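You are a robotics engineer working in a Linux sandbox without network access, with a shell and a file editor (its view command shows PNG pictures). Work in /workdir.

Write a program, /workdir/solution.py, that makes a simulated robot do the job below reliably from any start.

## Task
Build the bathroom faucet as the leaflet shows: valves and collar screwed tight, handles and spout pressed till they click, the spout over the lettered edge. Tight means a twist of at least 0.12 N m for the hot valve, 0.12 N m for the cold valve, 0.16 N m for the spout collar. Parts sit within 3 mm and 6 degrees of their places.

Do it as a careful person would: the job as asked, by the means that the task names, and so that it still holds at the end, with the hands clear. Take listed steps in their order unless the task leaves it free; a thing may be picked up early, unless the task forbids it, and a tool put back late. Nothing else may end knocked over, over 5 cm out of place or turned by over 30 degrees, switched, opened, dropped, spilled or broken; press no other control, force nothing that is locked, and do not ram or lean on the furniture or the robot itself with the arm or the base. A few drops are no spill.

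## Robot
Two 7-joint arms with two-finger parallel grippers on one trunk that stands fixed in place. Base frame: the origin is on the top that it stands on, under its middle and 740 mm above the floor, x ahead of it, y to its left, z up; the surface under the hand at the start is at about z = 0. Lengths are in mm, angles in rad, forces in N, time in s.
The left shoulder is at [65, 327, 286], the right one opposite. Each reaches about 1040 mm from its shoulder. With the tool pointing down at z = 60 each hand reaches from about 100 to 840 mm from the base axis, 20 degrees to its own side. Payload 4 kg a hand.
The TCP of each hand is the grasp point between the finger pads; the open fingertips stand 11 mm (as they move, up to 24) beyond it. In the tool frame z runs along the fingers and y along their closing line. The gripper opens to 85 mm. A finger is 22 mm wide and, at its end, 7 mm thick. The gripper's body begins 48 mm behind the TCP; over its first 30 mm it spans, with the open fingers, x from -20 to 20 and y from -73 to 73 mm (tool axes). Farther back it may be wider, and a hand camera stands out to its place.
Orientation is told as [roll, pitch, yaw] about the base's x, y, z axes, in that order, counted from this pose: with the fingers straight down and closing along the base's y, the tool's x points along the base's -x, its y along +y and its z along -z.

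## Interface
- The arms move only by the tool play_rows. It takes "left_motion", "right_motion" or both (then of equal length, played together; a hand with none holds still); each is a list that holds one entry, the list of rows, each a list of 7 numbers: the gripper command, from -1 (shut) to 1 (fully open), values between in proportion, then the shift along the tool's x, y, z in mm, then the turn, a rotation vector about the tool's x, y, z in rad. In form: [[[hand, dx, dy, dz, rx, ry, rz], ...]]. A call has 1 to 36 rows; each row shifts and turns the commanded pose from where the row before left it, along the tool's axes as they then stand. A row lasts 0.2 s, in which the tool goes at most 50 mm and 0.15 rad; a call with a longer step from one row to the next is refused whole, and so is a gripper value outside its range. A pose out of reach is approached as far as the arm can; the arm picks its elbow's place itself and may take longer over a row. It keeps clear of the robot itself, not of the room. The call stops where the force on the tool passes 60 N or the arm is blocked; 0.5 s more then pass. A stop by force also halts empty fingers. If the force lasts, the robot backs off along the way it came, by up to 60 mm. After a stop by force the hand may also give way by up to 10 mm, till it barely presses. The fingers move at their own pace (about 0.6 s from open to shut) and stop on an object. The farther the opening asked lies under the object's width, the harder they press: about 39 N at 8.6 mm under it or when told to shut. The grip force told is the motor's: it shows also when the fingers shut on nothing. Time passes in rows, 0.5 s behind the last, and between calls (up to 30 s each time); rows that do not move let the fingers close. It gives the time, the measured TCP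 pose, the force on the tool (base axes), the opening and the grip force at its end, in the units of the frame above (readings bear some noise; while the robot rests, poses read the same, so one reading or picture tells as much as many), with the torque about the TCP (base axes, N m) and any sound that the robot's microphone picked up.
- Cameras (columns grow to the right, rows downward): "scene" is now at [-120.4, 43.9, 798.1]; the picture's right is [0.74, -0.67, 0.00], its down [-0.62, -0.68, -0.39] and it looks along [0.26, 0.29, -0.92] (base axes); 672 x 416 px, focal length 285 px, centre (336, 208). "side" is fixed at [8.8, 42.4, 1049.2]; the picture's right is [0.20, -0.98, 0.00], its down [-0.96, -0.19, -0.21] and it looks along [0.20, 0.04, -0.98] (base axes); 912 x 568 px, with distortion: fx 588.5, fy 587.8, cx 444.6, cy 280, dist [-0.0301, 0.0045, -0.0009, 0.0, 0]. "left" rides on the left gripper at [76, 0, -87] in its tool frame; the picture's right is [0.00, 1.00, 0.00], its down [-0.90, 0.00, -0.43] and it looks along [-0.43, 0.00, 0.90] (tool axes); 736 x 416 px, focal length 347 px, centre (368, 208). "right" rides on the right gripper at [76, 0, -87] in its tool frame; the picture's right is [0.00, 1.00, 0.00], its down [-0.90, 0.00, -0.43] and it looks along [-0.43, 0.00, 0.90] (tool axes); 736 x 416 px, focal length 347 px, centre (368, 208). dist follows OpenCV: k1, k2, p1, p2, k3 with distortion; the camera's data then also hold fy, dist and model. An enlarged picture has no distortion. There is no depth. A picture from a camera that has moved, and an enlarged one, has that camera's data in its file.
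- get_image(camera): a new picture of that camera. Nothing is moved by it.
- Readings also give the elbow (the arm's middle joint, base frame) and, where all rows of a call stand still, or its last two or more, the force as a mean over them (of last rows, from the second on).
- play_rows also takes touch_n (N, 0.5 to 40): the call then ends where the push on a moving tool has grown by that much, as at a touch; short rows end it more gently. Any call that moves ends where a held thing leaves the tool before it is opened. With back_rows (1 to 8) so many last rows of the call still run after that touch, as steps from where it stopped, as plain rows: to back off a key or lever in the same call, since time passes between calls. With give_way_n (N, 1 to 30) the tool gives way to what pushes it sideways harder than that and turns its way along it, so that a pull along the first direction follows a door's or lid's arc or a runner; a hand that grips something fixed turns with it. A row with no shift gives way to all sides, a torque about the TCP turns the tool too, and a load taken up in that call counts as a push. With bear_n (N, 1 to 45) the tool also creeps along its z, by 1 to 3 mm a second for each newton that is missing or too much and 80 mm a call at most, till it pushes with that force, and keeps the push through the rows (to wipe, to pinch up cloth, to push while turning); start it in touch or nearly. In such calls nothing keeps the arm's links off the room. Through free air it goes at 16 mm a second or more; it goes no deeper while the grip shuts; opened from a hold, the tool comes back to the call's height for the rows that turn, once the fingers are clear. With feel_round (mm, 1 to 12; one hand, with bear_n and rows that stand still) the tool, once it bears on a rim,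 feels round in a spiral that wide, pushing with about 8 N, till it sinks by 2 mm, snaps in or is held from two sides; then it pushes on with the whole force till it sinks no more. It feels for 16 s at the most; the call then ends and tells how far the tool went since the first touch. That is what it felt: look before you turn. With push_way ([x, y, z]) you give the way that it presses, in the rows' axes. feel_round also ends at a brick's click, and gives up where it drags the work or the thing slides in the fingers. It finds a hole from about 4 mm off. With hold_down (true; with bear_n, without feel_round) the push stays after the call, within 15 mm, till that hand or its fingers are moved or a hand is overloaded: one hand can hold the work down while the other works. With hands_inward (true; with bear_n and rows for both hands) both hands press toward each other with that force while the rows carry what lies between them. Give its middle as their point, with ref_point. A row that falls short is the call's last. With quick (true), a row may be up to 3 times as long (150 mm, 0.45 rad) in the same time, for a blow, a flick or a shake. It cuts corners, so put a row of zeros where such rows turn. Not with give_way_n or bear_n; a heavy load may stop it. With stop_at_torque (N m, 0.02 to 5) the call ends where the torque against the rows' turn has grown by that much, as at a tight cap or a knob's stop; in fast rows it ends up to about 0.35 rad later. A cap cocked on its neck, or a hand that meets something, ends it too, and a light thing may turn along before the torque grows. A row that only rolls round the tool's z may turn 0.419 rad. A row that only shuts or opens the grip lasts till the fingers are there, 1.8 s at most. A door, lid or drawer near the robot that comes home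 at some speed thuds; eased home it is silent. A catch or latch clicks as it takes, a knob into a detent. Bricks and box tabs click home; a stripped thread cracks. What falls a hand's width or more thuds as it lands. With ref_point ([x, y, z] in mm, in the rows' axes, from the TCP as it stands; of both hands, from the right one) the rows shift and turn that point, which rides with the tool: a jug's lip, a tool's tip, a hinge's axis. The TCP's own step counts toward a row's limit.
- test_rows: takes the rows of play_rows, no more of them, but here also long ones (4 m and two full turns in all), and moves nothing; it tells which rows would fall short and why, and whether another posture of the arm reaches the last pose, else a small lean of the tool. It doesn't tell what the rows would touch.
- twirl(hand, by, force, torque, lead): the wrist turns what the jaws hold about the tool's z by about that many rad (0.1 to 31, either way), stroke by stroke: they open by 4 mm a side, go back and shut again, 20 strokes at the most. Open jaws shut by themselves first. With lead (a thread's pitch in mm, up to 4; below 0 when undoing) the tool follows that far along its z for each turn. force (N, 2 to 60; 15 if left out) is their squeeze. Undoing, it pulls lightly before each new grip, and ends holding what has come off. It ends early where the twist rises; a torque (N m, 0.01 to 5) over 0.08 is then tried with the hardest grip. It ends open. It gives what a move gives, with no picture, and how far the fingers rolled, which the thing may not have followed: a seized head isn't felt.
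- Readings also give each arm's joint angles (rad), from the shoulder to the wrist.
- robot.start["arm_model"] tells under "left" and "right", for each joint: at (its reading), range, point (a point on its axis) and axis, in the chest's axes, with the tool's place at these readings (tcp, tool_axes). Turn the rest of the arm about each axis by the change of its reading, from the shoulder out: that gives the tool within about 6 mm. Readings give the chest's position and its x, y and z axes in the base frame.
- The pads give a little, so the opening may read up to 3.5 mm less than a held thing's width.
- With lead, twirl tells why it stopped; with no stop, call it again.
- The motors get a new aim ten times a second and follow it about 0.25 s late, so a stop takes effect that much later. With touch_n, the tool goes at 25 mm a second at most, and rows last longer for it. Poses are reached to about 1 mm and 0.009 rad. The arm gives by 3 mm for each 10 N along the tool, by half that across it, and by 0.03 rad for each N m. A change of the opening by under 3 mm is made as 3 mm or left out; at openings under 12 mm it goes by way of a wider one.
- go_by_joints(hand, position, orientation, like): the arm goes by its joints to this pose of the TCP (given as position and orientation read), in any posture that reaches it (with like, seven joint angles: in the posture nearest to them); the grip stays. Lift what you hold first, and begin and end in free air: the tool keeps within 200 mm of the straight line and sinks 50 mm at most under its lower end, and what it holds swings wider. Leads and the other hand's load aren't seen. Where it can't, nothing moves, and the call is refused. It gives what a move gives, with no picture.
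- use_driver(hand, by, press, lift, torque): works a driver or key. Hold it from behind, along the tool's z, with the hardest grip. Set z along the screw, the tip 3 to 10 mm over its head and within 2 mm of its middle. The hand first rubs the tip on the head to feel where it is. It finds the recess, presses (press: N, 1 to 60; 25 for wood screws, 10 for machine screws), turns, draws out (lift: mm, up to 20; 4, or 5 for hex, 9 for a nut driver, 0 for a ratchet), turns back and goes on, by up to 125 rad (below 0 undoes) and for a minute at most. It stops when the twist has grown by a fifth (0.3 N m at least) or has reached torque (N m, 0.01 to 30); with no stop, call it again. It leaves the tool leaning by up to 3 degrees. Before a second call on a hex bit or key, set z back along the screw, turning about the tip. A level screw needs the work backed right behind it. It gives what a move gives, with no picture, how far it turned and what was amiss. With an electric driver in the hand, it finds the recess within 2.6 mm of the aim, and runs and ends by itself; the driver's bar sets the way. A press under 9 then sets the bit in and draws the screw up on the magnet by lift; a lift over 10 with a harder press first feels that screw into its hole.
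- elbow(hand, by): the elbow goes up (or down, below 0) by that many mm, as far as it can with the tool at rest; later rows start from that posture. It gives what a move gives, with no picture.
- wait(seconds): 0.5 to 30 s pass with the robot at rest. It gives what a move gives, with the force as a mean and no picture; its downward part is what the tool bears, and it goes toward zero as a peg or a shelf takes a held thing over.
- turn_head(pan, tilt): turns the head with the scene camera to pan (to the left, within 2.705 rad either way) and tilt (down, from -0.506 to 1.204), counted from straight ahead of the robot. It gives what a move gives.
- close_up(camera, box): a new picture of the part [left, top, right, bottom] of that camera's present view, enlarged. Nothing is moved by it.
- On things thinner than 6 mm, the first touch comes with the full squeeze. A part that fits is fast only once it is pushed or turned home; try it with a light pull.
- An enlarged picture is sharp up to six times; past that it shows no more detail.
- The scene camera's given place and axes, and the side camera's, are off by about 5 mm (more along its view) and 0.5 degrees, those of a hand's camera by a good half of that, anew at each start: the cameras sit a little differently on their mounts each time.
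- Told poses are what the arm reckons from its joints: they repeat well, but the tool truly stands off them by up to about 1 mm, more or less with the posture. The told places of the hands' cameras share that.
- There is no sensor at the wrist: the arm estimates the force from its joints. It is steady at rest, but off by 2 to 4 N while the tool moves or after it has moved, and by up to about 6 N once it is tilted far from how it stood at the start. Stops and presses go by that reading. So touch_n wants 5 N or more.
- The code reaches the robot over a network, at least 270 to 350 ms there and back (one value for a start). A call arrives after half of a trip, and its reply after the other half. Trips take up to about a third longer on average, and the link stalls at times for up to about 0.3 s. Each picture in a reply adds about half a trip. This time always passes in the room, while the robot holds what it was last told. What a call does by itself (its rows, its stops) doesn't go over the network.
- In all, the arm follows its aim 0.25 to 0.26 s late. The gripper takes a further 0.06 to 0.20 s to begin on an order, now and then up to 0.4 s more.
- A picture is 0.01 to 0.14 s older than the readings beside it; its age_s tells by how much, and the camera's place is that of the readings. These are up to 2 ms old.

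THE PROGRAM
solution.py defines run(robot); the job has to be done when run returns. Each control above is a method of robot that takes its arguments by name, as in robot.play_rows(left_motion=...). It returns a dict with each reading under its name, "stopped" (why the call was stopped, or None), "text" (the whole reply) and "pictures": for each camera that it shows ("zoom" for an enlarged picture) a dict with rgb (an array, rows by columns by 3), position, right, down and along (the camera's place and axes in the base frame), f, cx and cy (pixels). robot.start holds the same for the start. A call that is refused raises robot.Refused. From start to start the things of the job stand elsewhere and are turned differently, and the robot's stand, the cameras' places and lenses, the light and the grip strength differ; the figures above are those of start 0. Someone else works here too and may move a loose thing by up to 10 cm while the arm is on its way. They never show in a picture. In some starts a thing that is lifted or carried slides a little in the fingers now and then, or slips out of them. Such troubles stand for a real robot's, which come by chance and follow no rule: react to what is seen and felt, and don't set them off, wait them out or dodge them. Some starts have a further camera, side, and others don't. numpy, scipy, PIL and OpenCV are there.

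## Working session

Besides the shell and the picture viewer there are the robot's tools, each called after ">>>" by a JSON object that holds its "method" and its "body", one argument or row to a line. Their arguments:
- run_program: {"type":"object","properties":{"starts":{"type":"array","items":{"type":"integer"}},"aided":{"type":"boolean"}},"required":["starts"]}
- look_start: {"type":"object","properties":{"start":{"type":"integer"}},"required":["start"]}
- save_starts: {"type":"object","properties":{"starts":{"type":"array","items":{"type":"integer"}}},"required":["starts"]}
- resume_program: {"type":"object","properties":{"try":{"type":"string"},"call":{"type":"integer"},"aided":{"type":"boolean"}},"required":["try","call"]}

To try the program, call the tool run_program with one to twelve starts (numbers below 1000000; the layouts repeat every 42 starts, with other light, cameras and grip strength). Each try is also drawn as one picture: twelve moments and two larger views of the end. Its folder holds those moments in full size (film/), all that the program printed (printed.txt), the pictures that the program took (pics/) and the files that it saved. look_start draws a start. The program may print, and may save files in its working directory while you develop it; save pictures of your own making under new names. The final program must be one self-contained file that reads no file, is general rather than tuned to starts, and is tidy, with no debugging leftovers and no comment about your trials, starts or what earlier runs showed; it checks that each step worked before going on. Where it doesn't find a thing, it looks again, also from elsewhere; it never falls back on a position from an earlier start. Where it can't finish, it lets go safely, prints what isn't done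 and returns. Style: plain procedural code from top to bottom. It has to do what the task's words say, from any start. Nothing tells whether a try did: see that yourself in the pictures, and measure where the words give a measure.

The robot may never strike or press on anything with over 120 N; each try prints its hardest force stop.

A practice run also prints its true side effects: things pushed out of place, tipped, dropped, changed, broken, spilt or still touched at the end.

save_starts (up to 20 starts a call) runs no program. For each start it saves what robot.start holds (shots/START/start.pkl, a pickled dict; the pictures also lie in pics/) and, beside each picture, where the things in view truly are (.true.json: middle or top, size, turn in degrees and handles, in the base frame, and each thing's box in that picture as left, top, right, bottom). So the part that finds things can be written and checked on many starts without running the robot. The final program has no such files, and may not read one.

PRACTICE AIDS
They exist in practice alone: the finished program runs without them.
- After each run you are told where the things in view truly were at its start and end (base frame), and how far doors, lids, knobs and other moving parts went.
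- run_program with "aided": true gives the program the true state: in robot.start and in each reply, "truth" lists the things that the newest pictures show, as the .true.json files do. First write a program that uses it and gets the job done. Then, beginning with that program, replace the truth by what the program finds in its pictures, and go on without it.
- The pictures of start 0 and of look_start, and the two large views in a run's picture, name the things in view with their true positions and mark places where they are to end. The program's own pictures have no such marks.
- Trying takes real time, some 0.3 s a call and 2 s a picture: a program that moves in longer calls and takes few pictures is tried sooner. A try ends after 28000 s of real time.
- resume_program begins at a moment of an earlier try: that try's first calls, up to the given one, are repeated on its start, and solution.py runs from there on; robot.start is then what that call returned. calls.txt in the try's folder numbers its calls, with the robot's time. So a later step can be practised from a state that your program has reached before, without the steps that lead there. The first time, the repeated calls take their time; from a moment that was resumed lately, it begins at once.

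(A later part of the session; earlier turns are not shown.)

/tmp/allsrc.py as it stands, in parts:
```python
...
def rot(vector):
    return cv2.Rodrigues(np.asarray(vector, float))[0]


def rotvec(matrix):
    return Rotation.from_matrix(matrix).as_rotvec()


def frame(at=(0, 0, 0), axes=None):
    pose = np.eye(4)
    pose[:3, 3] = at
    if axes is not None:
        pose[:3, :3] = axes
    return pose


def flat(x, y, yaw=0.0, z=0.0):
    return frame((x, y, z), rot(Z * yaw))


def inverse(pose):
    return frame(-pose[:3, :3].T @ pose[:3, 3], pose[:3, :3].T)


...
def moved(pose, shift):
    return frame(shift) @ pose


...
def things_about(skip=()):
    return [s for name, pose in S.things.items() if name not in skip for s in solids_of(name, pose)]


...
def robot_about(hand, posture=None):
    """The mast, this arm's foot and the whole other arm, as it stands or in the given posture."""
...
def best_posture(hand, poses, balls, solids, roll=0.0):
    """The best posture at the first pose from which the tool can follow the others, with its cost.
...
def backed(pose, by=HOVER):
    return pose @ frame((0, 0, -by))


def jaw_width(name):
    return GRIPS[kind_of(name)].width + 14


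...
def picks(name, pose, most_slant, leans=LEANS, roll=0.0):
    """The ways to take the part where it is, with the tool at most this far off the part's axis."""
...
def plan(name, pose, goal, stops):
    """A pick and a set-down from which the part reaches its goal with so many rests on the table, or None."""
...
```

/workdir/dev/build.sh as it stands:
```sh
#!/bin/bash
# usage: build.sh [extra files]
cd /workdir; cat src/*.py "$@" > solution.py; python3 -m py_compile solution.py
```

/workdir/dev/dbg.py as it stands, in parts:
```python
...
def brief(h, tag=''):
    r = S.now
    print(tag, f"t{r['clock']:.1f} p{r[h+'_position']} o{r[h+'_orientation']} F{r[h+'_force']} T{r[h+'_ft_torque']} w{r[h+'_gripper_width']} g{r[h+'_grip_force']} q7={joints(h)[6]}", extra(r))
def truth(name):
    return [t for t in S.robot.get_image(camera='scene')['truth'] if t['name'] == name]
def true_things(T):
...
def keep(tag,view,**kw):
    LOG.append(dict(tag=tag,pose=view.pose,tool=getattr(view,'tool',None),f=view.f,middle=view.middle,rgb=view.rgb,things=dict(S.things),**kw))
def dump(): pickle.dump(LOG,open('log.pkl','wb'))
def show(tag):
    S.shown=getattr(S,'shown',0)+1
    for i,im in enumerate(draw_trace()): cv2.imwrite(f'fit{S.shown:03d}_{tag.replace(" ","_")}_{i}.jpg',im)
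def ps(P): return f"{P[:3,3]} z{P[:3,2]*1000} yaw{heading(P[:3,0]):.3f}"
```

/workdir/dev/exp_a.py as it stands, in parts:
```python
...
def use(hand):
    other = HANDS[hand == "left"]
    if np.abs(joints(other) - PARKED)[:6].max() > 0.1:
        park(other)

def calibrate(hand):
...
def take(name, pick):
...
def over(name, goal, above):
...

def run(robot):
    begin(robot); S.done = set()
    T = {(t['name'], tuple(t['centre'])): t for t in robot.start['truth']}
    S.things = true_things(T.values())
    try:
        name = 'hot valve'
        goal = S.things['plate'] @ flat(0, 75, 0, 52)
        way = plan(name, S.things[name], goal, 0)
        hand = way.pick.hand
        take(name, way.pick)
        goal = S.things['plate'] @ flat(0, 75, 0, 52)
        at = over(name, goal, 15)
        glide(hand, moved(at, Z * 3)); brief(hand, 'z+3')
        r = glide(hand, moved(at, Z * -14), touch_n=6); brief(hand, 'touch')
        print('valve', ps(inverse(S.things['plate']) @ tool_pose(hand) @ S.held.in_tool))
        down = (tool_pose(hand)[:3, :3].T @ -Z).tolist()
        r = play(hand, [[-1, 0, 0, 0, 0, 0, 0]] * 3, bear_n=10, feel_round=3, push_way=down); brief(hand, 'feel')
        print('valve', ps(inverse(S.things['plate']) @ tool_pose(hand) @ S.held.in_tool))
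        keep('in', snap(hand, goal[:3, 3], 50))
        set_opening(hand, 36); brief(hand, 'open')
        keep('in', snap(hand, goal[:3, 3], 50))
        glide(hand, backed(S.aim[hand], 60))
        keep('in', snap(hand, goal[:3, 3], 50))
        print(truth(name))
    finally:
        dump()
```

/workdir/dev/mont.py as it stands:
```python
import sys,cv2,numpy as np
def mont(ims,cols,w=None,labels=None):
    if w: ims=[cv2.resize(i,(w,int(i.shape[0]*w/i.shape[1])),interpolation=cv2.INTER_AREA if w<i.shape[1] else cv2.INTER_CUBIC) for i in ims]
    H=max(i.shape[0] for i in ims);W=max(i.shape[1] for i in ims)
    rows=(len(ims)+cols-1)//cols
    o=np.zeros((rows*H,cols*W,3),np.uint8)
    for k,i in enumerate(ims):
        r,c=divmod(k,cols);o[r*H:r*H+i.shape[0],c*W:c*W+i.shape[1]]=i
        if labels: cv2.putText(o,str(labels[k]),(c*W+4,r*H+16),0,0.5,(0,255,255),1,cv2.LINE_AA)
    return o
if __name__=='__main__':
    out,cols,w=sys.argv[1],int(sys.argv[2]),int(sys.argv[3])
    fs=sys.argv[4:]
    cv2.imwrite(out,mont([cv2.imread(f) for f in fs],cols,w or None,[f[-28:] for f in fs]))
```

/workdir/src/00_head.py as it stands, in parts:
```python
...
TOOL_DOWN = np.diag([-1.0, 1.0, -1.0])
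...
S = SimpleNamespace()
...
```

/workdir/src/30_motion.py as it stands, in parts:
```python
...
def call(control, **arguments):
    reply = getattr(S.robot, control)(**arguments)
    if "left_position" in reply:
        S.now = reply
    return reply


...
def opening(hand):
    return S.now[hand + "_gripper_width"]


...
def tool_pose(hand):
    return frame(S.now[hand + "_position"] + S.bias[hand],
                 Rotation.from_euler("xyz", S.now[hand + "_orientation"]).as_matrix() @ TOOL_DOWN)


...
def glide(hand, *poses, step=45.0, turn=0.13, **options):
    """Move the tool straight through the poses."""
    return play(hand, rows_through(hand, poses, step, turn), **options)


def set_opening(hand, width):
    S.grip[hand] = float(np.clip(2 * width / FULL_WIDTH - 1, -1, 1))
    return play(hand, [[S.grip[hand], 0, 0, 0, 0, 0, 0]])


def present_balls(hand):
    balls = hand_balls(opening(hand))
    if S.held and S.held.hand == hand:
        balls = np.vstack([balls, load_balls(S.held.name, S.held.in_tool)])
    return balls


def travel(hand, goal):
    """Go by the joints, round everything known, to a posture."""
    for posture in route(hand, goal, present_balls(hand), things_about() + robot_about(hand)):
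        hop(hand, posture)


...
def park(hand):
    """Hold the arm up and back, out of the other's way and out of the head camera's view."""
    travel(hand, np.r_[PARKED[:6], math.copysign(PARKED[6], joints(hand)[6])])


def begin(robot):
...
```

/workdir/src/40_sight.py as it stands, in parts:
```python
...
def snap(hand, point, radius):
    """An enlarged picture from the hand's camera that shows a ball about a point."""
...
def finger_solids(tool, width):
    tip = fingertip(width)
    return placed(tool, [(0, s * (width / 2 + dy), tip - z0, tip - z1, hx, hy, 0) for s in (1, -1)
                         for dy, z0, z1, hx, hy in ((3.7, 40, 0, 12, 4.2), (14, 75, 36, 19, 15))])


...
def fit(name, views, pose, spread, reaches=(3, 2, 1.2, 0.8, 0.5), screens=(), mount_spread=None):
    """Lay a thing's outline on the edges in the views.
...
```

View /workdir/view/a.png

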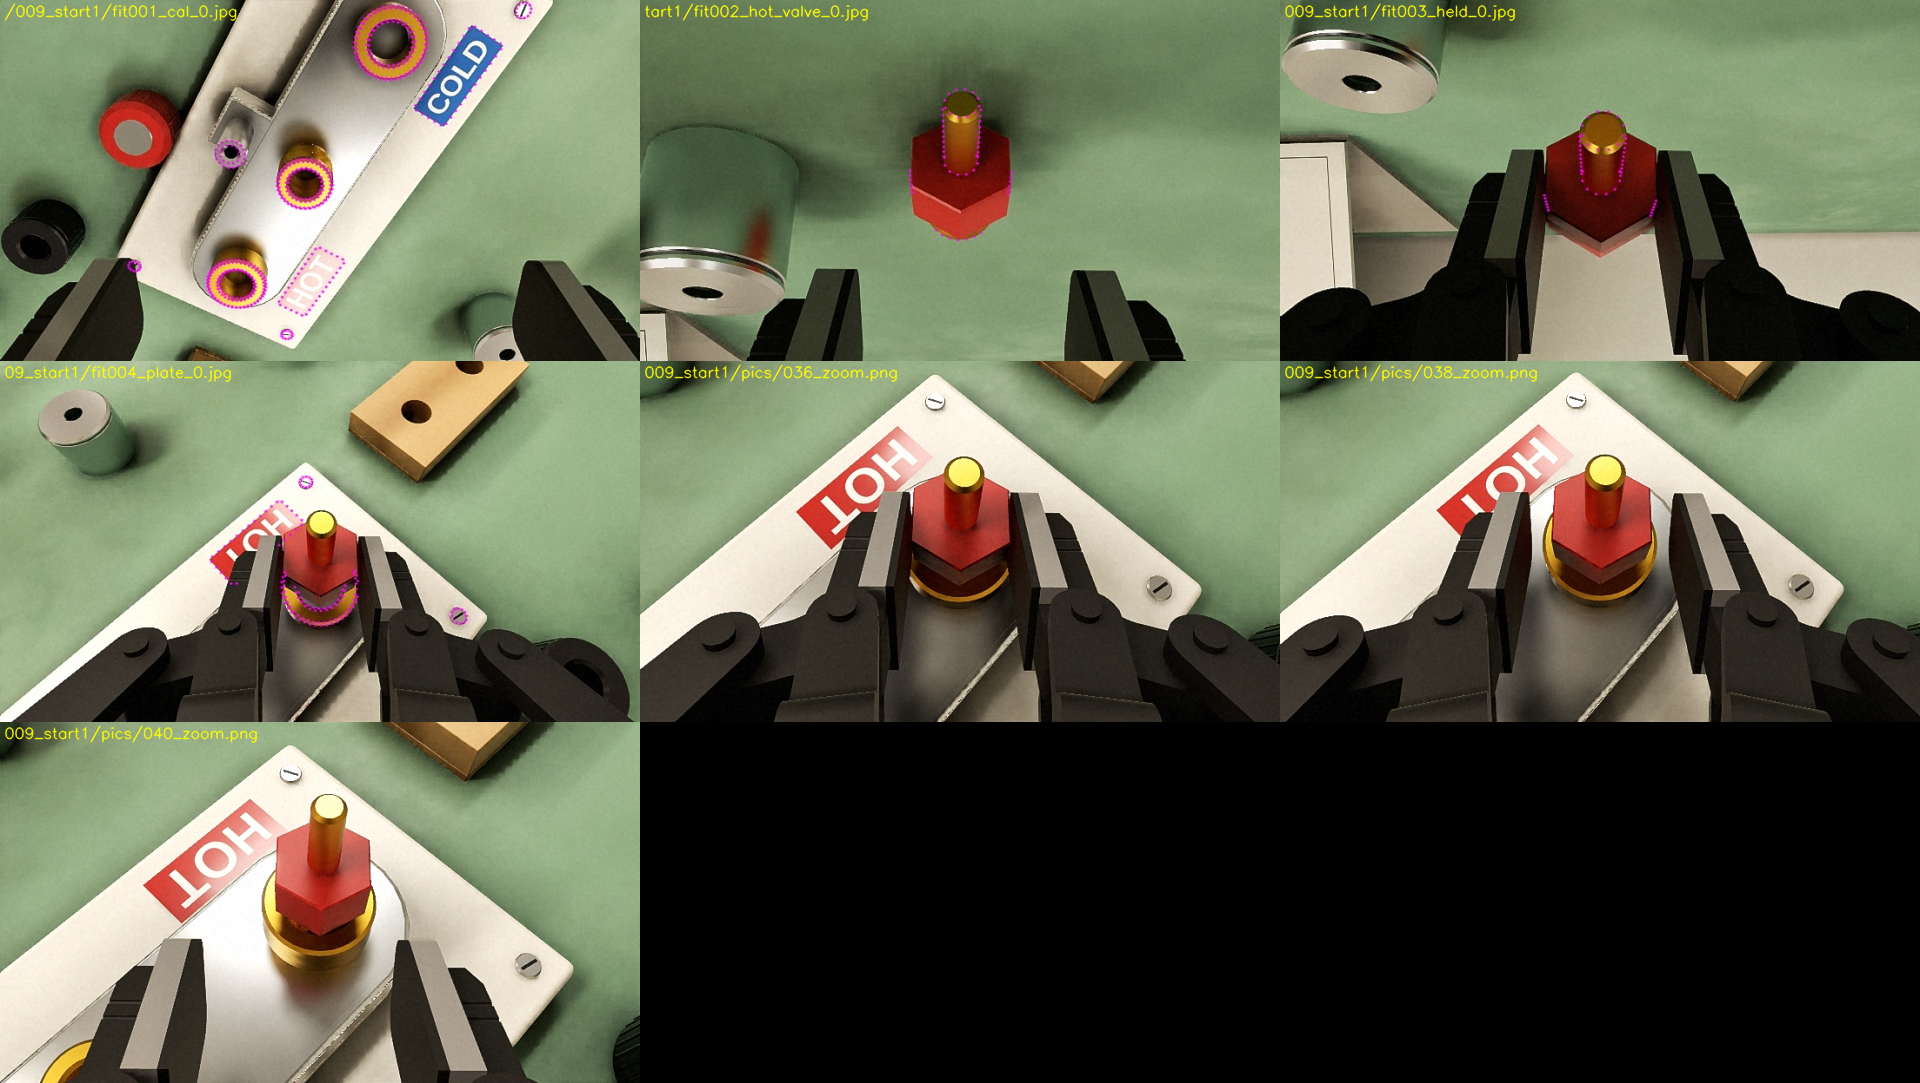

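```bash
cd /workdir && python3 - <<'E'
s=open('dev/exp_a.py').read()
s=s[:s.index('def run(robot)')]
open('dev/exp_lib.py','w').write(s)
E
cat > dev/exp_b.py <<'E'

def where(name):
    print('   TRUE', [(t['centre'], t['yaw'], t['tilt'], t['foot_top_z']) for t in truth(name)])

def bring(name, xyz, sink, feel=0, bear=10):
    goal = S.things['plate'] @ flat(xyz[0], xyz[1], math.pi * (name == 'spout'), xyz[2])
    way = plan(name, S.things[name], goal, 0)
    hand = way.pick.hand
    take(name, way.pick)
    goal = S.things['plate'] @ flat(xyz[0], xyz[1], math.pi * (name == 'spout'), xyz[2])
    at = over(name, goal, 15)
    glide(hand, moved(at, Z * 3))
    r = glide(hand, moved(at, Z * -sink), touch_n=6); brief(hand, 'touch')
    print(name, ps(inverse(S.things['plate']) @ tool_pose(hand) @ S.held.in_tool))
    keep('in ' + name, snap(hand, goal[:3, 3], 50))
    return hand

def let(hand, name):
    S.things[name] = tool_pose(hand) @ S.held.in_tool; S.held = None
    set_opening(hand, jaw_width(name))
    glide(hand, backed(S.aim[hand], 60))
    keep('left ' + name, snap(hand, S.things[name][:3, 3], 50))

def run(robot):
    begin(robot); S.done = set()
    T = {(t['name'], tuple(t['centre'])): t for t in robot.start['truth']}
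    S.things = true_things(T.values())
    try:
        for name, y, tq in (('hot valve', 75, .2), ('cold valve', -75, .3)):
            hand = bring(name, (0, y, 52), 14)
            let(hand, name); where(name)
            S.things[name] = S.things['plate'] @ flat(0, y, 0, 46)
            pick = min(picks(name, S.things[name] @ flat(0, 0, 0, 4), .1, [0], 1.0), key=lambda p: p.cost + (p.hand != hand))
            hand = pick.hand; use(hand)
            if hand not in S.done: calibrate(hand); S.done.add(hand)
            set_opening(hand, 40); travel(hand, pick.posture)
            v = snap(hand, S.things[name][:3, 3], 75); keep('tw ' + name, v)
            old = S.things['plate']
            f = fit('plate', [v], old, (2, 2, 1, 0, 0, .005), screens=finger_solids(v.tool, opening(hand)) + things_about(['plate'])); show('plate')
            at = f.pose @ inverse(old) @ pick.at
            glide(hand, at, touch_n=8); brief(hand, 'at')
            for k in range(4):
                r = call('twirl', hand=hand, by=12, force=15, torque=tq, lead=2); brief(hand, 'twirl'); where(name)
                if 'twist' in r['text'] or 'tight' in r['text']: break
            keep('tight ' + name, snap(hand, S.things[name][:3, 3], 40))
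            S.aim[hand] = tool_pose(hand); set_opening(hand, 40); glide(hand, backed(S.aim[hand], 60))
            S.things[name] = S.things['plate'] @ flat(0, y, 0, 40)
            keep('tight ' + name, snap(hand, S.things[name][:3, 3], 40))
        name = 'collar'
        hand = bring(name, (0, 0, 60), 20); where('spout collar')
        for k in range(4):
            r = call('twirl', hand=hand, by=12, force=15, torque=.25, lead=2); brief(hand, 'twirl'); where('spout collar')
            if 'twist' in r['text'] or 'tight' in r['text']: break
        S.aim[hand] = tool_pose(hand)
        let(hand, name)
    finally:
        dump()
E
dev/build.sh dev/dbg.py dev/exp_lib.py dev/exp_b.py
```

```text
(no output)
```

>>> {"method": "run_program", "body": {
  "starts": [1],
  "aided": true
}}

```text
start 1: the program ran to its end; ended at 370 s after 105 calls; force stops 0; side effects: none; picture: runs/010_start1/film.png
truly, at the start (base frame, mm): valve cover middle [129.0, 128.0, 19.0], turned 120.0 degrees; valve cover middle [443.0, 292.0, 19.0], turned -29.0 degrees; plug rod middle [446.0, -174.0, 41.0], turned -70.0 degrees; hot valve middle [426.0, 358.0, 12.0], turned -94.0 degrees; hot faucet handle middle [386.0, 117.0, 13.0], turned -105.0 degrees; cold valve middle [150.0, 286.0, 12.0], turned -23.0 degrees; cold faucet handle middle [150.0, -107.0, 13.0], turned -143.0 degrees; spout collar middle [410.0, 211.0, 13.0], turned 176.0 degrees; faucet spout middle [387.0, -115.0, 80.0], turned -70.0 degrees; spout block middle [433.0, -136.0, 17.0], turned -70.0 degrees; valve block middle [262.0, 315.0, 10.0], turned -90.0 degrees; leaflet middle [657.0, 17.0, 133.0], turned -89.0 degrees
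truly, at the end (base frame, mm): valve cover middle [129.0, 128.0, 19.0], turned 120.0 degrees; valve cover middle [493.0, 234.0, 19.0], turned -28.0 degrees; plug rod middle [446.0, -174.0, 41.0], turned -70.0 degrees; hot valve middle [302.0, 155.0, 66.0], turned -130.0 degrees; hot faucet handle middle [386.0, 117.0, 13.0], turned -105.0 degrees; cold valve middle [154.0, 295.0, 12.0], turned -21.0 degrees; cold faucet handle middle [150.0, -107.0, 13.0], turned -143.0 degrees; spout collar middle [302.0, 80.0, 57.0], turned 118.0 degrees; faucet spout middle [387.0, -115.0, 80.0], turned -70.0 degrees; valve block middle [262.0, 315.0, 10.0], turned -90.0 degrees; spout block middle [433.0, -136.0, 17.0], turned -70.0 degrees; leaflet middle [657.0, 17.0, 133.0], turned -89.0 degrees
4, 5.0, 83.5] o[0.0, 0.0, -0.787] F[0.1, 1.3, 0.9] T[0.14, 0.08, -0.05] w0.0 g39.4 q7=1.36 fingers rolled: 0.0 | strokes: 0 | stopped: the jaws are shut, and hold nothing
   TRUE [([154.0, 295.0, 12.0], -21.0, 90, [0.0, 23.0])]
twirl t258.7 p[301.4, 5.0, 83.5] o[0.0, 0.0, -0.787] F[0.3, 1.2, 0.8] T[0.14, 0.1, -0.06] w0.0 g39.1 q7=1.36 fingers rolled: 0.0 | strokes: 0 | stopped: the jaws are shut, and hold nothing
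   TRUE [([154.0, 295.0, 12.0], -21.0, 90, [0.0, 23.0])]
twirl t261.7 p[301.4, 5.0, 83.5] o[0.0, 0.0, -0.787] F[0.2, 1.3, 0.7] T[0.14, 0.1, -0.06] w0.0 g39.0 q7=1.36 fingers rolled: 0.0 | strokes: 0 | stopped: the jaws are shut, and hold nothing
   TRUE [([154.0, 295.0, 12.0], -21.0, 90, [0.0, 23.0])]
twirl t264.7 p[301.4, 5.0, 83.5] o[0.0, 0.0, -0.787] F[0.2, 1.3, 0.9] T[0.14, 0.09, -0.06] w0.0 g39.8 q7=1.36 fingers rolled: 0.0 | strokes: 0 | stopped: the jaws are shut, and hold nothing
   TRUE [([154.0, 295.0, 12.0], -21.0, 90, [0.0, 23.0])]
see collar [408.7  210.82  -0.29] z[   0.    0. 1000.] yaw0.000 d [-1.3  -0.18 -0.29] 0.69
at t278.3 p[410.6, 210.0, 29.0] o[-0.005, -0.001, -0.516] F[0.7, 1.6, -0.1] T[-0.12, 0.05, 0.32] w51.9 g0.0 q7=1.599 
grip t281.1 p[410.1, 210.2, 29.9] o[-0.004, -0.003, -0.516] F[1.6, 1.5, 1.8] T[-0.14, 0.04, 0.33] w37.9 g48.1 q7=1.597 
lift t282.3 p[409.6, 210.1, 88.6] o[-0.005, -0.001, -0.518] F[1.0, -0.2, -1.4] T[0.22, 0.08, -0.11] w37.9 g49.3 q7=1.595 
held [ 0.89  0.9  29.78] z[  -3.     -4.   -999.99] yaw-3.142 -> [ 1.02  0.44 30.08] z[  -7.07   -4.31 -999.98] yaw3.142 0.7446258
plate [301.13  80.09  -0.  ] z[   0.    0. 1000.] yaw-0.008 0.6516164
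touch t290.4 p[302.8, 79.4, 76.1] o[-0.004, -0.002, -0.525] F[1.9, 1.0, 0.9] T[-0.05, 0.25, 0.12] w37.7 g47.3 q7=1.536 stopped in row 1 (right hand): the force on the tool changed by as much as was asked; the commanded pose now lies on the row's line, as far along as the tool got
collar [ 0.43 -0.14 45.98] z[   0.87   -0.49 1000.  ] yaw-0.517
   TRUE [([302.0, 80.0, 60.0], 171.0, 0, [46.0, 73.0])]
twirl t352.5 p[299.7, 80.4, 73.2] o[-0.01, 0.01, -1.161] F[-2.8, 0.5, -0.7] T[0.19, 0.17, 0.22] w55.6 g0.2 q7=0.785 fingers rolled: 6.807 | strokes: 8
   TRUE [([302.0, 80.0, 57.0], 129.0, 0, [44.0, 71.0])]
twirl t365.4 p[293.7, 81.2, 72.7] o[-0.009, 0.005, -1.367] F[-10.7, 0.6, -1.8] T[0.09, 0.08, 0.23] w53.6 g0.2 q7=0.602 fingers rolled: 0.052 | strokes: 2 | stopped: the twist at the wrist rose to the torque asked for
   TRUE [([302.0, 80.0, 57.0], 117.0, 0, [44.0, 71.0])]
```

```bash
cd /workdir && R=runs/010_start1; cut -c1-330 $R/printed.txt | head -44; ls $R | grep fit; python3 dev/mont.py view/a.png 3 640 $R/fit00[5-9]* $R/fit01* $(ls $R/pics/*zoom.png | tail -2)
```

```text
cal 12
mount right [-1.48  1.15  5.76] [-0.88 -0.11 -0.77] 0.745931 [300.87  80.04   0.  ] z[   0.    0. 1000.] yaw-0.008 38.6
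see hot valve [450.95 355.8   11.45] z[-997.41   71.92    0.  ] yaw1.499 d [-0.98 -0.39 -0.05] 0.81
at t50.9 p[421.5, 358.4, 27.2] o[0.005, -0.66, -0.075] F[0.8, 1.9, 0.8] T[-0.19, 0.06, -0.37] w36.4 g0.0 q7=1.513 
grip t52.4 p[421.2, 358.6, 27.7] o[0.005, -0.66, -0.075] F[0.6, 1.8, 1.2] T[-0.25, 0.04, -0.35] w26.7 g48.3 q7=1.513 
lift t53.8 p[421.5, 358.8, 87.4] o[0.005, -0.66, -0.073] F[2.6, 0.9, -0.7] T[-0.09, 0.19, -0.23] w26.7 g48.9 q7=1.58 
held [-13.79  -0.34  31.86] z[ 789.99    0.05 -613.12] yaw3.142 -> [-13.97   0.14  31.83] z[ 784.78    3.26 -619.78] yaw-3.142 0.7203896
plate [300.37  80.36   0.46] z[   0.    0. 1000.] yaw-0.006 0.70201325
touch t66.8 p[313.6, 143.3, 76.6] o[0.002, 0.916, -0.792] F[-2.8, 0.1, 3.5] T[-0.11, -0.38, 0.31] w26.7 g48.7 q7=2.454 stopped in row 1 (right hand): the force on the tool changed by as much as was asked; the commanded pose now lies on the row's line, as far along as the tool got
hot valve [-1.48 74.93 46.61] z[  2.86  -4.51 999.99] yaw-0.786
   TRUE [([302.0, 155.0, 72.0], -134.0, 0, [46.0, 98.0])]
at t82.6 p[302.1, 155.4, 84.1] o[0.0, 0.0, -0.522] F[0.9, -0.4, 0.0] T[0.38, 0.09, 0.19] w40.5 g0.1 q7=1.478 
twirl t131.8 p[302.0, 155.1, 82.1] o[0.005, 0.005, -3.093] F[0.7, -0.6, -0.3] T[0.31, 0.12, 0.03] w37.9 g0.1 q7=-0.913 fingers rolled: 12.008 | strokes: 5
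   TRUE [([302.0, 155.0, 69.0], -118.0, 0, [43.0, 95.0])]
twirl t190.7 p[302.2, 154.9, 79.5] o[0.014, 0.007, -2.524] F[0.6, -0.3, -0.4] T[0.29, 0.05, 0.11] w35.1 g0.0 q7=-0.51 fingers rolled: 12.008 | strokes: 6
   TRUE [([302.0, 155.0, 67.0], -85.0, 0, [41.0, 93.0])]
twirl t205.0 p[302.6, 155.9, 79.6] o[0.019, -0.004, -2.267] F[-0.1, 0.0, -0.8] T[0.16, 0.01, 0.13] w35.1 g0.0 q7=-0.307 fingers rolled: 0.559 | strokes: 2 | stopped: the twist at the wrist rose to the torque asked for
   TRUE [([302.0, 155.0, 66.0], -130.0, 0, [40.0, 92.0])]
see cold valve [159.83 310.08  11.4 ] z[-402.77 -915.3     0.  ] yaw-0.415 d [-0.33  0.15 -0.1 ] 0.67
at t221.6 p[145.3, 274.2, 39.5] o[0.0, 0.66, -1.985] F[0.2, 1.2, 1.9] T[-0.28, -0.33, -0.21] w37.2 g0.1 q7=-2.035 right hand out of reach, approached as far as the arm can: row 1 (row 1: the arm would meet the robot's body; short by 15.0 mm and 0.0 rad)
grip t223.0 p[145.3, 274.0, 39.6] o[0.0, 0.66, -1.985] F[0.4, 0.9, 2.8] T[-0.31, -0.26, -0.25] w0.0 g39.2 q7=-2.035 
lift t224.3 p[148.0, 281.7, 80.9] o[0.0, 0.66, -1.985] F[1.2, -0.4, 1.4] T[0.0, -0.24, -0.13] w0.0 g37.6 q7=-1.908 right hand out of reach, approached as far as the arm can: row 2 (row 2: the arm would meet the robot's body; short by 3.0 mm and 0.0 rad) | stopped in row 2 (right hand): the held thing left the tool; the commanded
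held [13.48 -0.39 46.73] z[-789.99   -0.34 -613.12] yaw3.142 -> [13.49 -0.42 46.75] z[-789.94    0.32 -613.21] yaw-3.142 0.07479759
plate [302.1   79.93   0.1 ] z[   0.    0. 1000.] yaw-0.012 0.8957003
touch t238.1 p[277.7, 20.7, 77.7] o[0.0, -0.911, -0.537] F[2.1, 2.4, -0.3] T[-0.35, 0.15, -0.4] w0.0 g37.9 q7=0.283 
cold valve [  0.4  -74.91  38.63] z[  -0.35   -0.19 1000.  ] yaw-0.529
   TRUE [([154.0, 295.0, 12.0], -21.0, 90, [0.0, 23.0])]
at t253.2 p[301.3, 4.9, 83.1] o[0.0, 0.0, -0.787] F[0.1, 1.3, 0.8] T[0.14, 0.09, -0.05] w40.0 g0.1 q7=1.36 
twirl t255.8 p[301.4, 5.0, 83.5] o[0.0, 0.0, -0.787] F[0.1, 1.3, 0.9] T[0.14, 0.08, -0.05] w0.0 g39.4 q7=1.36 fingers rolled: 0.0 | strokes: 0 | stopped: the jaws are shut, and hold nothing
   TRUE [([154.0, 295.0, 12.0], -21.0, 90, [0.0, 23.0])]
twirl t258.7 p[301.4, 5.0, 83.5] o[0.0, 0.0, -0.787] F[0.3, 1.2, 0.8] T[0.14, 0.1, -0.06] w0.0 g39.1 q7=1.36 fingers rolled: 0.0 | strokes: 0 | stopped: the jaws are shut, and hold nothing
   TRUE [([154.0, 295.0, 12.0], -21.0, 90, [0.0, 23.0])]
twirl t261.7 p[301.4, 5.0, 83.5] o[0.0, 0.0, -0.787] F[0.2, 1.3, 0.7] T[0.14, 0.1, -0.06] w0.0 g39.0 q7=1.36 fingers rolled: 0.0 | strokes: 0 | stopped: the jaws are shut, and hold nothing
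   TRUE [([154.0, 295.0, 12.0], -21.0, 90, [0.0, 23.0])]
twirl t264.7 p[301.4, 5.0, 83.5] o[0.0, 0.0, -0.787] F[0.2, 1.3, 0.9] T[0.14, 0.09, -0.06] w0.0 g39.8 q7=1.36 fingers rolled: 0.0 | strokes: 0 | stopped: the jaws are shut, and hold nothing
   TRUE [([154.0, 295.0, 12.0], -21.0, 90, [0.0, 23.0])]
see collar [408.7  210.82  -0.29] z[   0.    0. 1000.] yaw0.000 d [-1.3  -0.18 -0.29] 0.69
at t278.3 p[410.6, 210.0, 29.0] o[-0.005, -0.001, -0.516] F[0.7, 1.6, -0.1] T[-0.12, 0.05, 0.32] w51.9 g0.0 q7=1.599 
grip t281.1 p[410.1, 210.2, 29.9] o[-0.004, -0.003, -0.516] F[1.6, 1.5, 1.8] T[-0.14, 0.04, 0.33] w37.9 g48.1 q7=1.597 
lift t282.3 p[409.6, 210.1, 88.6] o[-0.005, -0.001, -0.518] F[1.0, -0.2, -1.4] T[0.22, 0.08, -0.11] w37.9 g49.3 q7=1.595 
held [ 0.89  0.9  29.78] z[  -3.     -4.   -999.99] yaw-3.142 -> [ 1.02  0.44 30.08] z[  -7.07   -4.31 -999.98] yaw3.142 0.7446258
plate [301.13  80.09  -0.  ] z[   0.    0. 1000.] yaw-0.008 0.6516164
touch t290.4 p[302.8, 79.4, 76.1] o[-0.004, -0.002, -0.525] F[1.9, 1.0, 0.9] T[-0.05, 0.25, 0.12] w37.7 g47.3 q7=1.536 stopped in row 1 (right hand): the force on the tool changed by as much as was asked; the commanded pose now lies on the row's line, as far along as the tool got
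collar [ 0.43 -0.14 45.98] z[   0.87   -0.49 1000.  ] yaw-0.517
fit001_cal_0.jpg
fit001_cal_1.jpg
fit001_cal_2.jpg
fit001_cal_3.jpg
fit002_hot_valve_0.jpg
fit003_held_0.jpg
fit004_plate_0.jpg
fit005_plate_0.jpg
fit006_cold_valve_0.jpg
fit007_held_0.jpg
fit008_plate_0.jpg
fit009_plate_0.jpg
fit010_collar_0.jpg
fit011_held_0.jpg
fit012_plate_0.jpg
```

View /workdir/view/a.png

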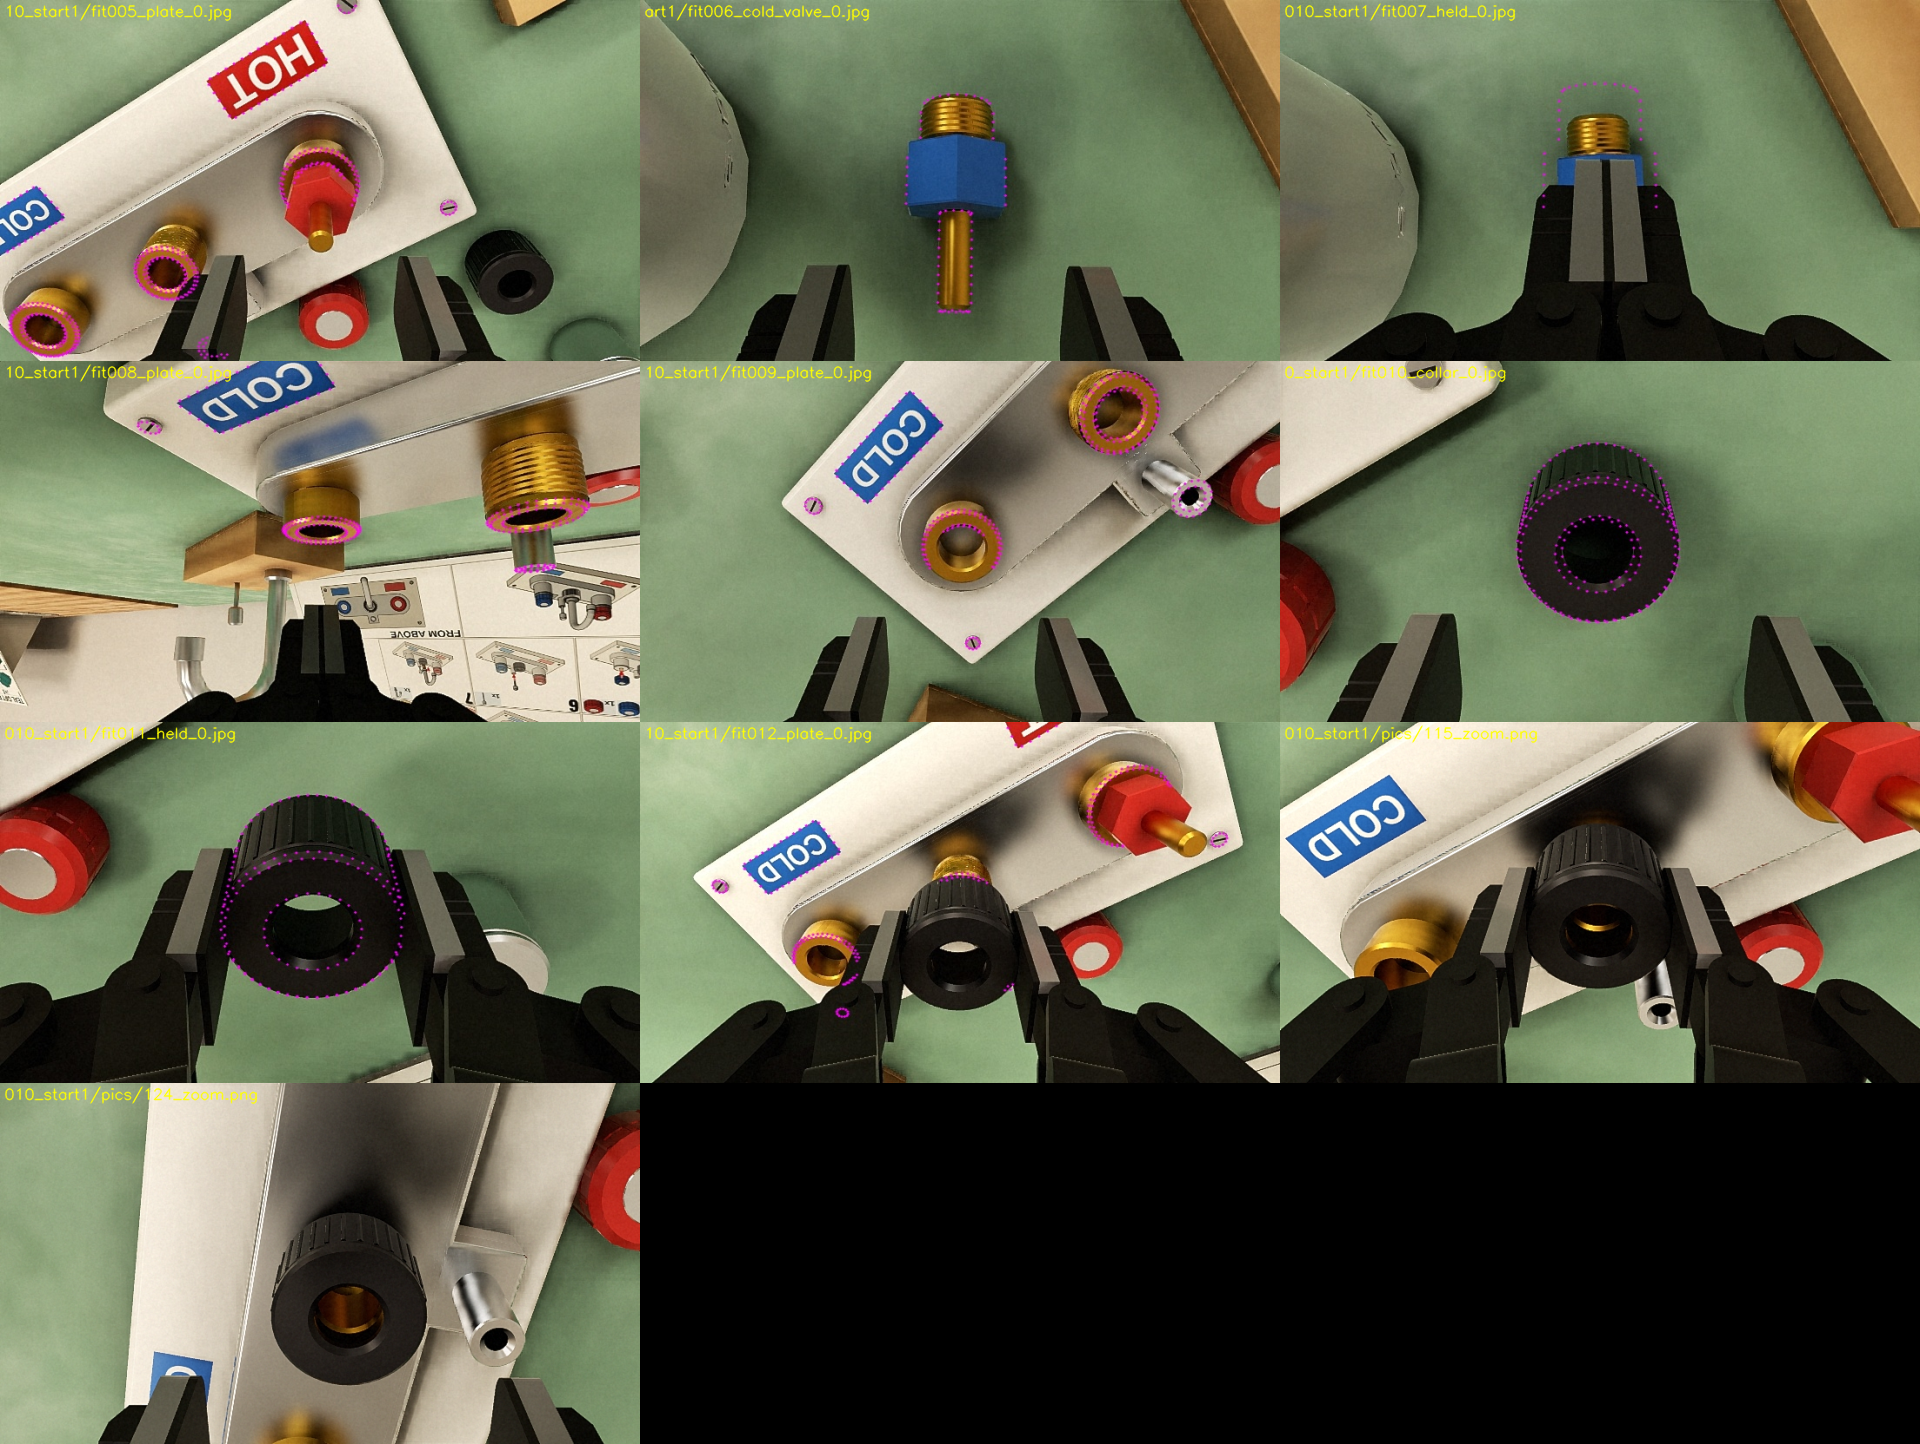

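```bash
cd /workdir && cat > dev/exp_c.py <<'E'

def probe(hand, centre, az, z, axes, g, r0=240, r1=60):
    u = np.array([math.cos(az), math.sin(az), 0])
    a = frame(np.r_[centre, z] + r0 * u, axes)
    rows = []; at = S.aim[hand]
    for pose in [moved(a, Z * 120), a] + [moved(a, -u * d) for d in np.linspace(0, r0 - r1, 7)[1:]]:
        ch = inverse(at) @ pose; at = pose
        rows.append([g, *ch[:3, 3].tolist(), *rotvec(ch[:3, :3]).tolist()])
    t = call('test_rows', **{hand + '_motion': [rows]})['text']
    return t

def run(robot):
    begin(robot); S.done = set()
    T = {(t['name'], tuple(t['centre'])): t for t in robot.start['truth']}
    S.things = true_things(T.values())
    park('left')
    hand = 'right'
    out = []
    for centre, azs, h in (((60.2, 329.9), (-0.8, -0.3), 'right'), ((0, 0), (0.3, 1.0), 'left')):
        hand = h
        use(hand)
        for az in azs:
            u = np.array([math.cos(az), math.sin(az), 0])
            for yaw in (0, 1, 2, 3):
                for tilt, side in ((0, 0), (.4, 0), (.8, 0), (.7, 1), (-.7, 1)):
                    axes = rot((u if side else np.cross(Z, u)) * tilt) @ rot(Z * (az + yaw * math.pi / 2)) @ TOOL_DOWN
                    a = frame(np.r_[centre, 150] + 240 * u, axes)
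                    b = best_posture(hand, [a], present_balls(hand), things_about() + robot_about(hand))
                    if not b: continue
                    try: travel(hand, b[0])
                    except Trouble as e: print(e); continue
                    for g in (-.1, 1):
                        t = probe(hand, centre, az, 28, axes, g)
                        m = re.findall(r'row (\d+): ([^;]*); short by ([\d.]+) mm', t)
                        print(hand, az, yaw, tilt, side, g, [(240 - 30 * (int(n) - 2) + float(d), w[-14:]) for n, w, d in m][:3] if m else t[:200])
    print(t)
E
dev/build.sh dev/dbg.py dev/exp_lib.py dev/exp_c.py
```

```text
(no output)
```

>>> {"method": "run_program", "body": {
  "starts": [1],
  "aided": true
}}

```text
start 1: the program ran to its end; ended at 269 s after 158 calls; force stops 0; side effects: none; picture: runs/011_start1/film.png
truly, at the start (base frame, mm): valve cover middle [129.0, 128.0, 19.0], turned 120.0 degrees; valve cover middle [443.0, 292.0, 19.0], turned -29.0 degrees; plug rod middle [446.0, -174.0, 41.0], turned -70.0 degrees; hot valve middle [426.0, 358.0, 12.0], turned -94.0 degrees; hot faucet handle middle [386.0, 117.0, 13.0], turned -105.0 degrees; cold valve middle [150.0, 286.0, 12.0], turned -23.0 degrees; cold faucet handle middle [150.0, -107.0, 13.0], turned -143.0 degrees; spout collar middle [410.0, 211.0, 13.0], turned 176.0 degrees; faucet spout middle [387.0, -115.0, 80.0], turned -70.0 degrees; spout block middle [433.0, -136.0, 17.0], turned -70.0 degrees; valve block middle [262.0, 315.0, 10.0], turned -90.0 degrees; leaflet middle [657.0, 17.0, 133.0], turned -89.0 degrees
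truly, at the end (base frame, mm): valve cover middle [129.0, 128.0, 19.0], turned 120.0 degrees; valve cover middle [443.0, 292.0, 19.0], turned -29.0 degrees; plug rod middle [446.0, -174.0, 41.0], turned -70.0 degrees; hot valve middle [426.0, 358.0, 12.0], turned -94.0 degrees; hot faucet handle middle [386.0, 117.0, 13.0], turned -105.0 degrees; cold valve middle [150.0, 286.0, 12.0], turned -23.0 degrees; cold faucet handle middle [150.0, -107.0, 13.0], turned -143.0 degrees; spout collar middle [410.0, 211.0, 13.0], turned 176.0 degrees; faucet spout middle [387.0, -115.0, 80.0], turned -70.0 degrees; valve block middle [262.0, 315.0, 10.0], turned -90.0 degrees
 row is in reach
right -0.3 2 0.7 1 -0.1 [(87.0, "e robot's body")]
right -0.3 2 0.7 1 1 [(87.0, "e robot's body")]
right -0.3 3 0 0 -0.1 [(132.0, "e robot's body")]
right -0.3 3 0 0 1 [(132.0, "e robot's body")]
right -0.3 3 0.4 0 -0.1 [(111.0, "e robot's body")]
right -0.3 3 0.4 0 1 [(111.0, "e robot's body")]
right -0.3 3 0.8 0 -0.1 [(100.0, "e robot's body")]
right -0.3 3 0.8 0 1 [(100.0, "e robot's body")]
right -0.3 3 0.7 1 -0.1 [(129.0, "e robot's body")]
right -0.3 3 0.7 1 1 [(129.0, "e robot's body")]
left 0.3 0 0 0 -0.1 [(109.0, "e robot's body")]
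left 0.3 0 0 0 1 [(109.0, "e robot's body")]
left 0.3 0 0.4 0 -0.1 every row is in reach
left 0.3 0 0.4 0 1 every row is in reach
left 0.3 0 0.8 0 -0.1 every row is in reach
left 0.3 0 0.8 0 1 every row is in reach
left 0.3 0 0.7 1 -0.1 every row is in reach
left 0.3 0 0.7 1 1 every row is in reach
left 0.3 1 0 0 -0.1 [(111.0, "e robot's body")]
left 0.3 1 0 0 1 [(111.0, "e robot's body")]
left 0.3 1 0.4 0 -0.1 [(106.0, "e robot's body")]
left 0.3 1 0.4 0 1 [(106.0, "e robot's body")]
left 0.3 1 0.8 0 -0.1 [(75.0, "e robot's body")]
left 0.3 1 0.8 0 1 [(75.0, "e robot's body")]
left 0.3 1 0.7 1 -0.1 [(115.0, "e robot's body")]
left 0.3 1 0.7 1 1 [(115.0, "e robot's body")]
left 0.3 2 0 0 -0.1 [(70.0, "e robot's body")]
left 0.3 2 0 0 1 [(70.0, "e robot's body")]
left 0.3 2 0.4 0 -0.1 every row is in reach
left 0.3 2 0.4 0 1 every row is in reach
left 0.3 2 0.8 0 -0.1 every row is in reach
left 0.3 2 0.8 0 1 every row is in reach
left 0.3 2 0.7 1 -0.1 every row is in reach
left 0.3 2 0.7 1 1 every row is in reach
left 0.3 3 0 0 -0.1 [(111.0, "e robot's body")]
left 0.3 3 0 0 1 [(111.0, "e robot's body")]
left 0.3 3 0.4 0 -0.1 [(106.0, "e robot's body")]
left 0.3 3 0.4 0 1 [(106.0, "e robot's body")]
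left 0.3 3 0.8 0 -0.1 [(75.0, "e robot's body")]
left 0.3 3 0.8 0 1 [(75.0, "e robot's body")]
left 0.3 3 0.7 1 -0.1 [(115.0, "e robot's body")]
left 0.3 3 0.7 1 1 [(115.0, "e robot's body")]
left 1.0 0 0.7 1 -0.1 every row is in reach
left 1.0 0 0.7 1 1 every row is in reach
left 1.0 1 0.7 1 -0.1 [(115.0, "e robot's body")]
left 1.0 1 0.7 1 1 [(115.0, "e robot's body")]
left 1.0 2 0.7 1 -0.1 every row is in reach
left 1.0 2 0.7 1 1 every row is in reach
left 1.0 3 0.7 1 -0.1 [(116.0, "e robot's body")]
left 1.0 3 0.7 1 1 [(116.0, "e robot's body")]
left hand would fall short: row 7, 8 (row 7: the arm would meet the robot's body; short by 26.0 mm and 0.0 rad; no clear posture reaches the last pose from here)
```

```bash
cd /workdir && grep -v ' 1 [\[e]' runs/011_start1/printed.txt | grep '^right' | cut -c1-90; grep -c . runs/011_start1/printed.txt; grep '^right' runs/011_start1/printed.txt | awk '$6==1' | cut -c1-60 | head -50
```

```text
right -0.8 0 0 0 -0.1 [(152.0, "e robot's body")]
right -0.8 0 0.4 0 -0.1 [(104.0, "e robot's body")]
right -0.8 0 0.8 0 -0.1 every row is in reach
right -0.8 1 0 0 -0.1 [(130.0, "e robot's body")]
right -0.8 1 0.4 0 -0.1 [(109.0, "e robot's body")]
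right -0.8 1 0.8 0 -0.1 [(97.0, "e robot's body")]
right -0.8 2 0 0 -0.1 [(110.0, ' the other arm')]
right -0.8 2 0.4 0 -0.1 [(72.0, "e robot's body")]
right -0.8 2 0.8 0 -0.1 every row is in reach
right -0.8 3 0 0 -0.1 [(130.0, "e robot's body")]
right -0.8 3 0.4 0 -0.1 [(109.0, "e robot's body")]
right -0.8 3 0.8 0 -0.1 [(97.0, "e robot's body")]
right -0.3 0 0 0 -0.1 [(155.0, "e robot's body")]
right -0.3 0 0.4 0 -0.1 [(106.0, "e robot's body")]
right -0.3 0 0.8 0 -0.1 every row is in reach
right -0.3 0 0.7 1 -0.1 [(115.0, "e robot's body")]
right -0.3 1 0 0 -0.1 [(132.0, "e robot's body")]
right -0.3 1 0.4 0 -0.1 [(111.0, "e robot's body")]
right -0.3 1 0.8 0 -0.1 [(100.0, "e robot's body")]
right -0.3 1 0.7 1 -0.1 [(129.0, "e robot's body")]
right -0.3 2 0 0 -0.1 [(111.0, "e robot's body")]
right -0.3 2 0.4 0 -0.1 [(75.0, "e robot's body")]
right -0.3 2 0.8 0 -0.1 every row is in reach
right -0.3 2 0.7 1 -0.1 [(87.0, "e robot's body")]
right -0.3 3 0 0 -0.1 [(132.0, "e robot's body")]
right -0.3 3 0.4 0 -0.1 [(111.0, "e robot's body")]
right -0.3 3 0.8 0 -0.1 [(100.0, "e robot's body")]
right -0.3 3 0.7 1 -0.1 [(129.0, "e robot's body")]
97
right -0.8 0 0 0 1 [(152.0, "e robot's body")]
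right -0.8 0 0.4 0 1 [(104.0, "e robot's body")]
right -0.8 0 0.8 0 1 every row is in reach
right -0.8 1 0 0 1 [(130.0, "e robot's body")]
right -0.8 1 0.4 0 1 [(109.0, "e robot's body")]
right -0.8 1 0.8 0 1 [(97.0, "e robot's body")]
right -0.8 2 0 0 1 [(110.0, ' the other arm')]
right -0.8 2 0.4 0 1 [(72.0, "e robot's body")]
right -0.8 2 0.8 0 1 every row is in reach
right -0.8 3 0 0 1 [(130.0, "e robot's body")]
right -0.8 3 0.4 0 1 [(109.0, "e robot's body")]
right -0.8 3 0.8 0 1 [(97.0, "e robot's body")]
right -0.3 0 0 0 1 [(155.0, "e robot's body")]
right -0.3 0 0.4 0 1 [(106.0, "e robot's body")]
right -0.3 0 0.8 0 1 every row is in reach
right -0.3 0 0.7 1 1 [(115.0, "e robot's body")]
right -0.3 1 0 0 1 [(132.0, "e robot's body")]
right -0.3 1 0.4 0 1 [(111.0, "e robot's body")]
right -0.3 1 0.8 0 1 [(100.0, "e robot's body")]
right -0.3 1 0.7 1 1 [(129.0, "e robot's body")]
right -0.3 2 0 0 1 [(111.0, "e robot's body")]
right -0.3 2 0.4 0 1 [(75.0, "e robot's body")]
right -0.3 2 0.8 0 1 every row is in reach
right -0.3 2 0.7 1 1 [(87.0, "e robot's body")]
right -0.3 3 0 0 1 [(132.0, "e robot's body")]
right -0.3 3 0.4 0 1 [(111.0, "e robot's body")]
right -0.3 3 0.8 0 1 [(100.0, "e robot's body")]
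right -0.3 3 0.7 1 1 [(129.0, "e robot's body")]
```

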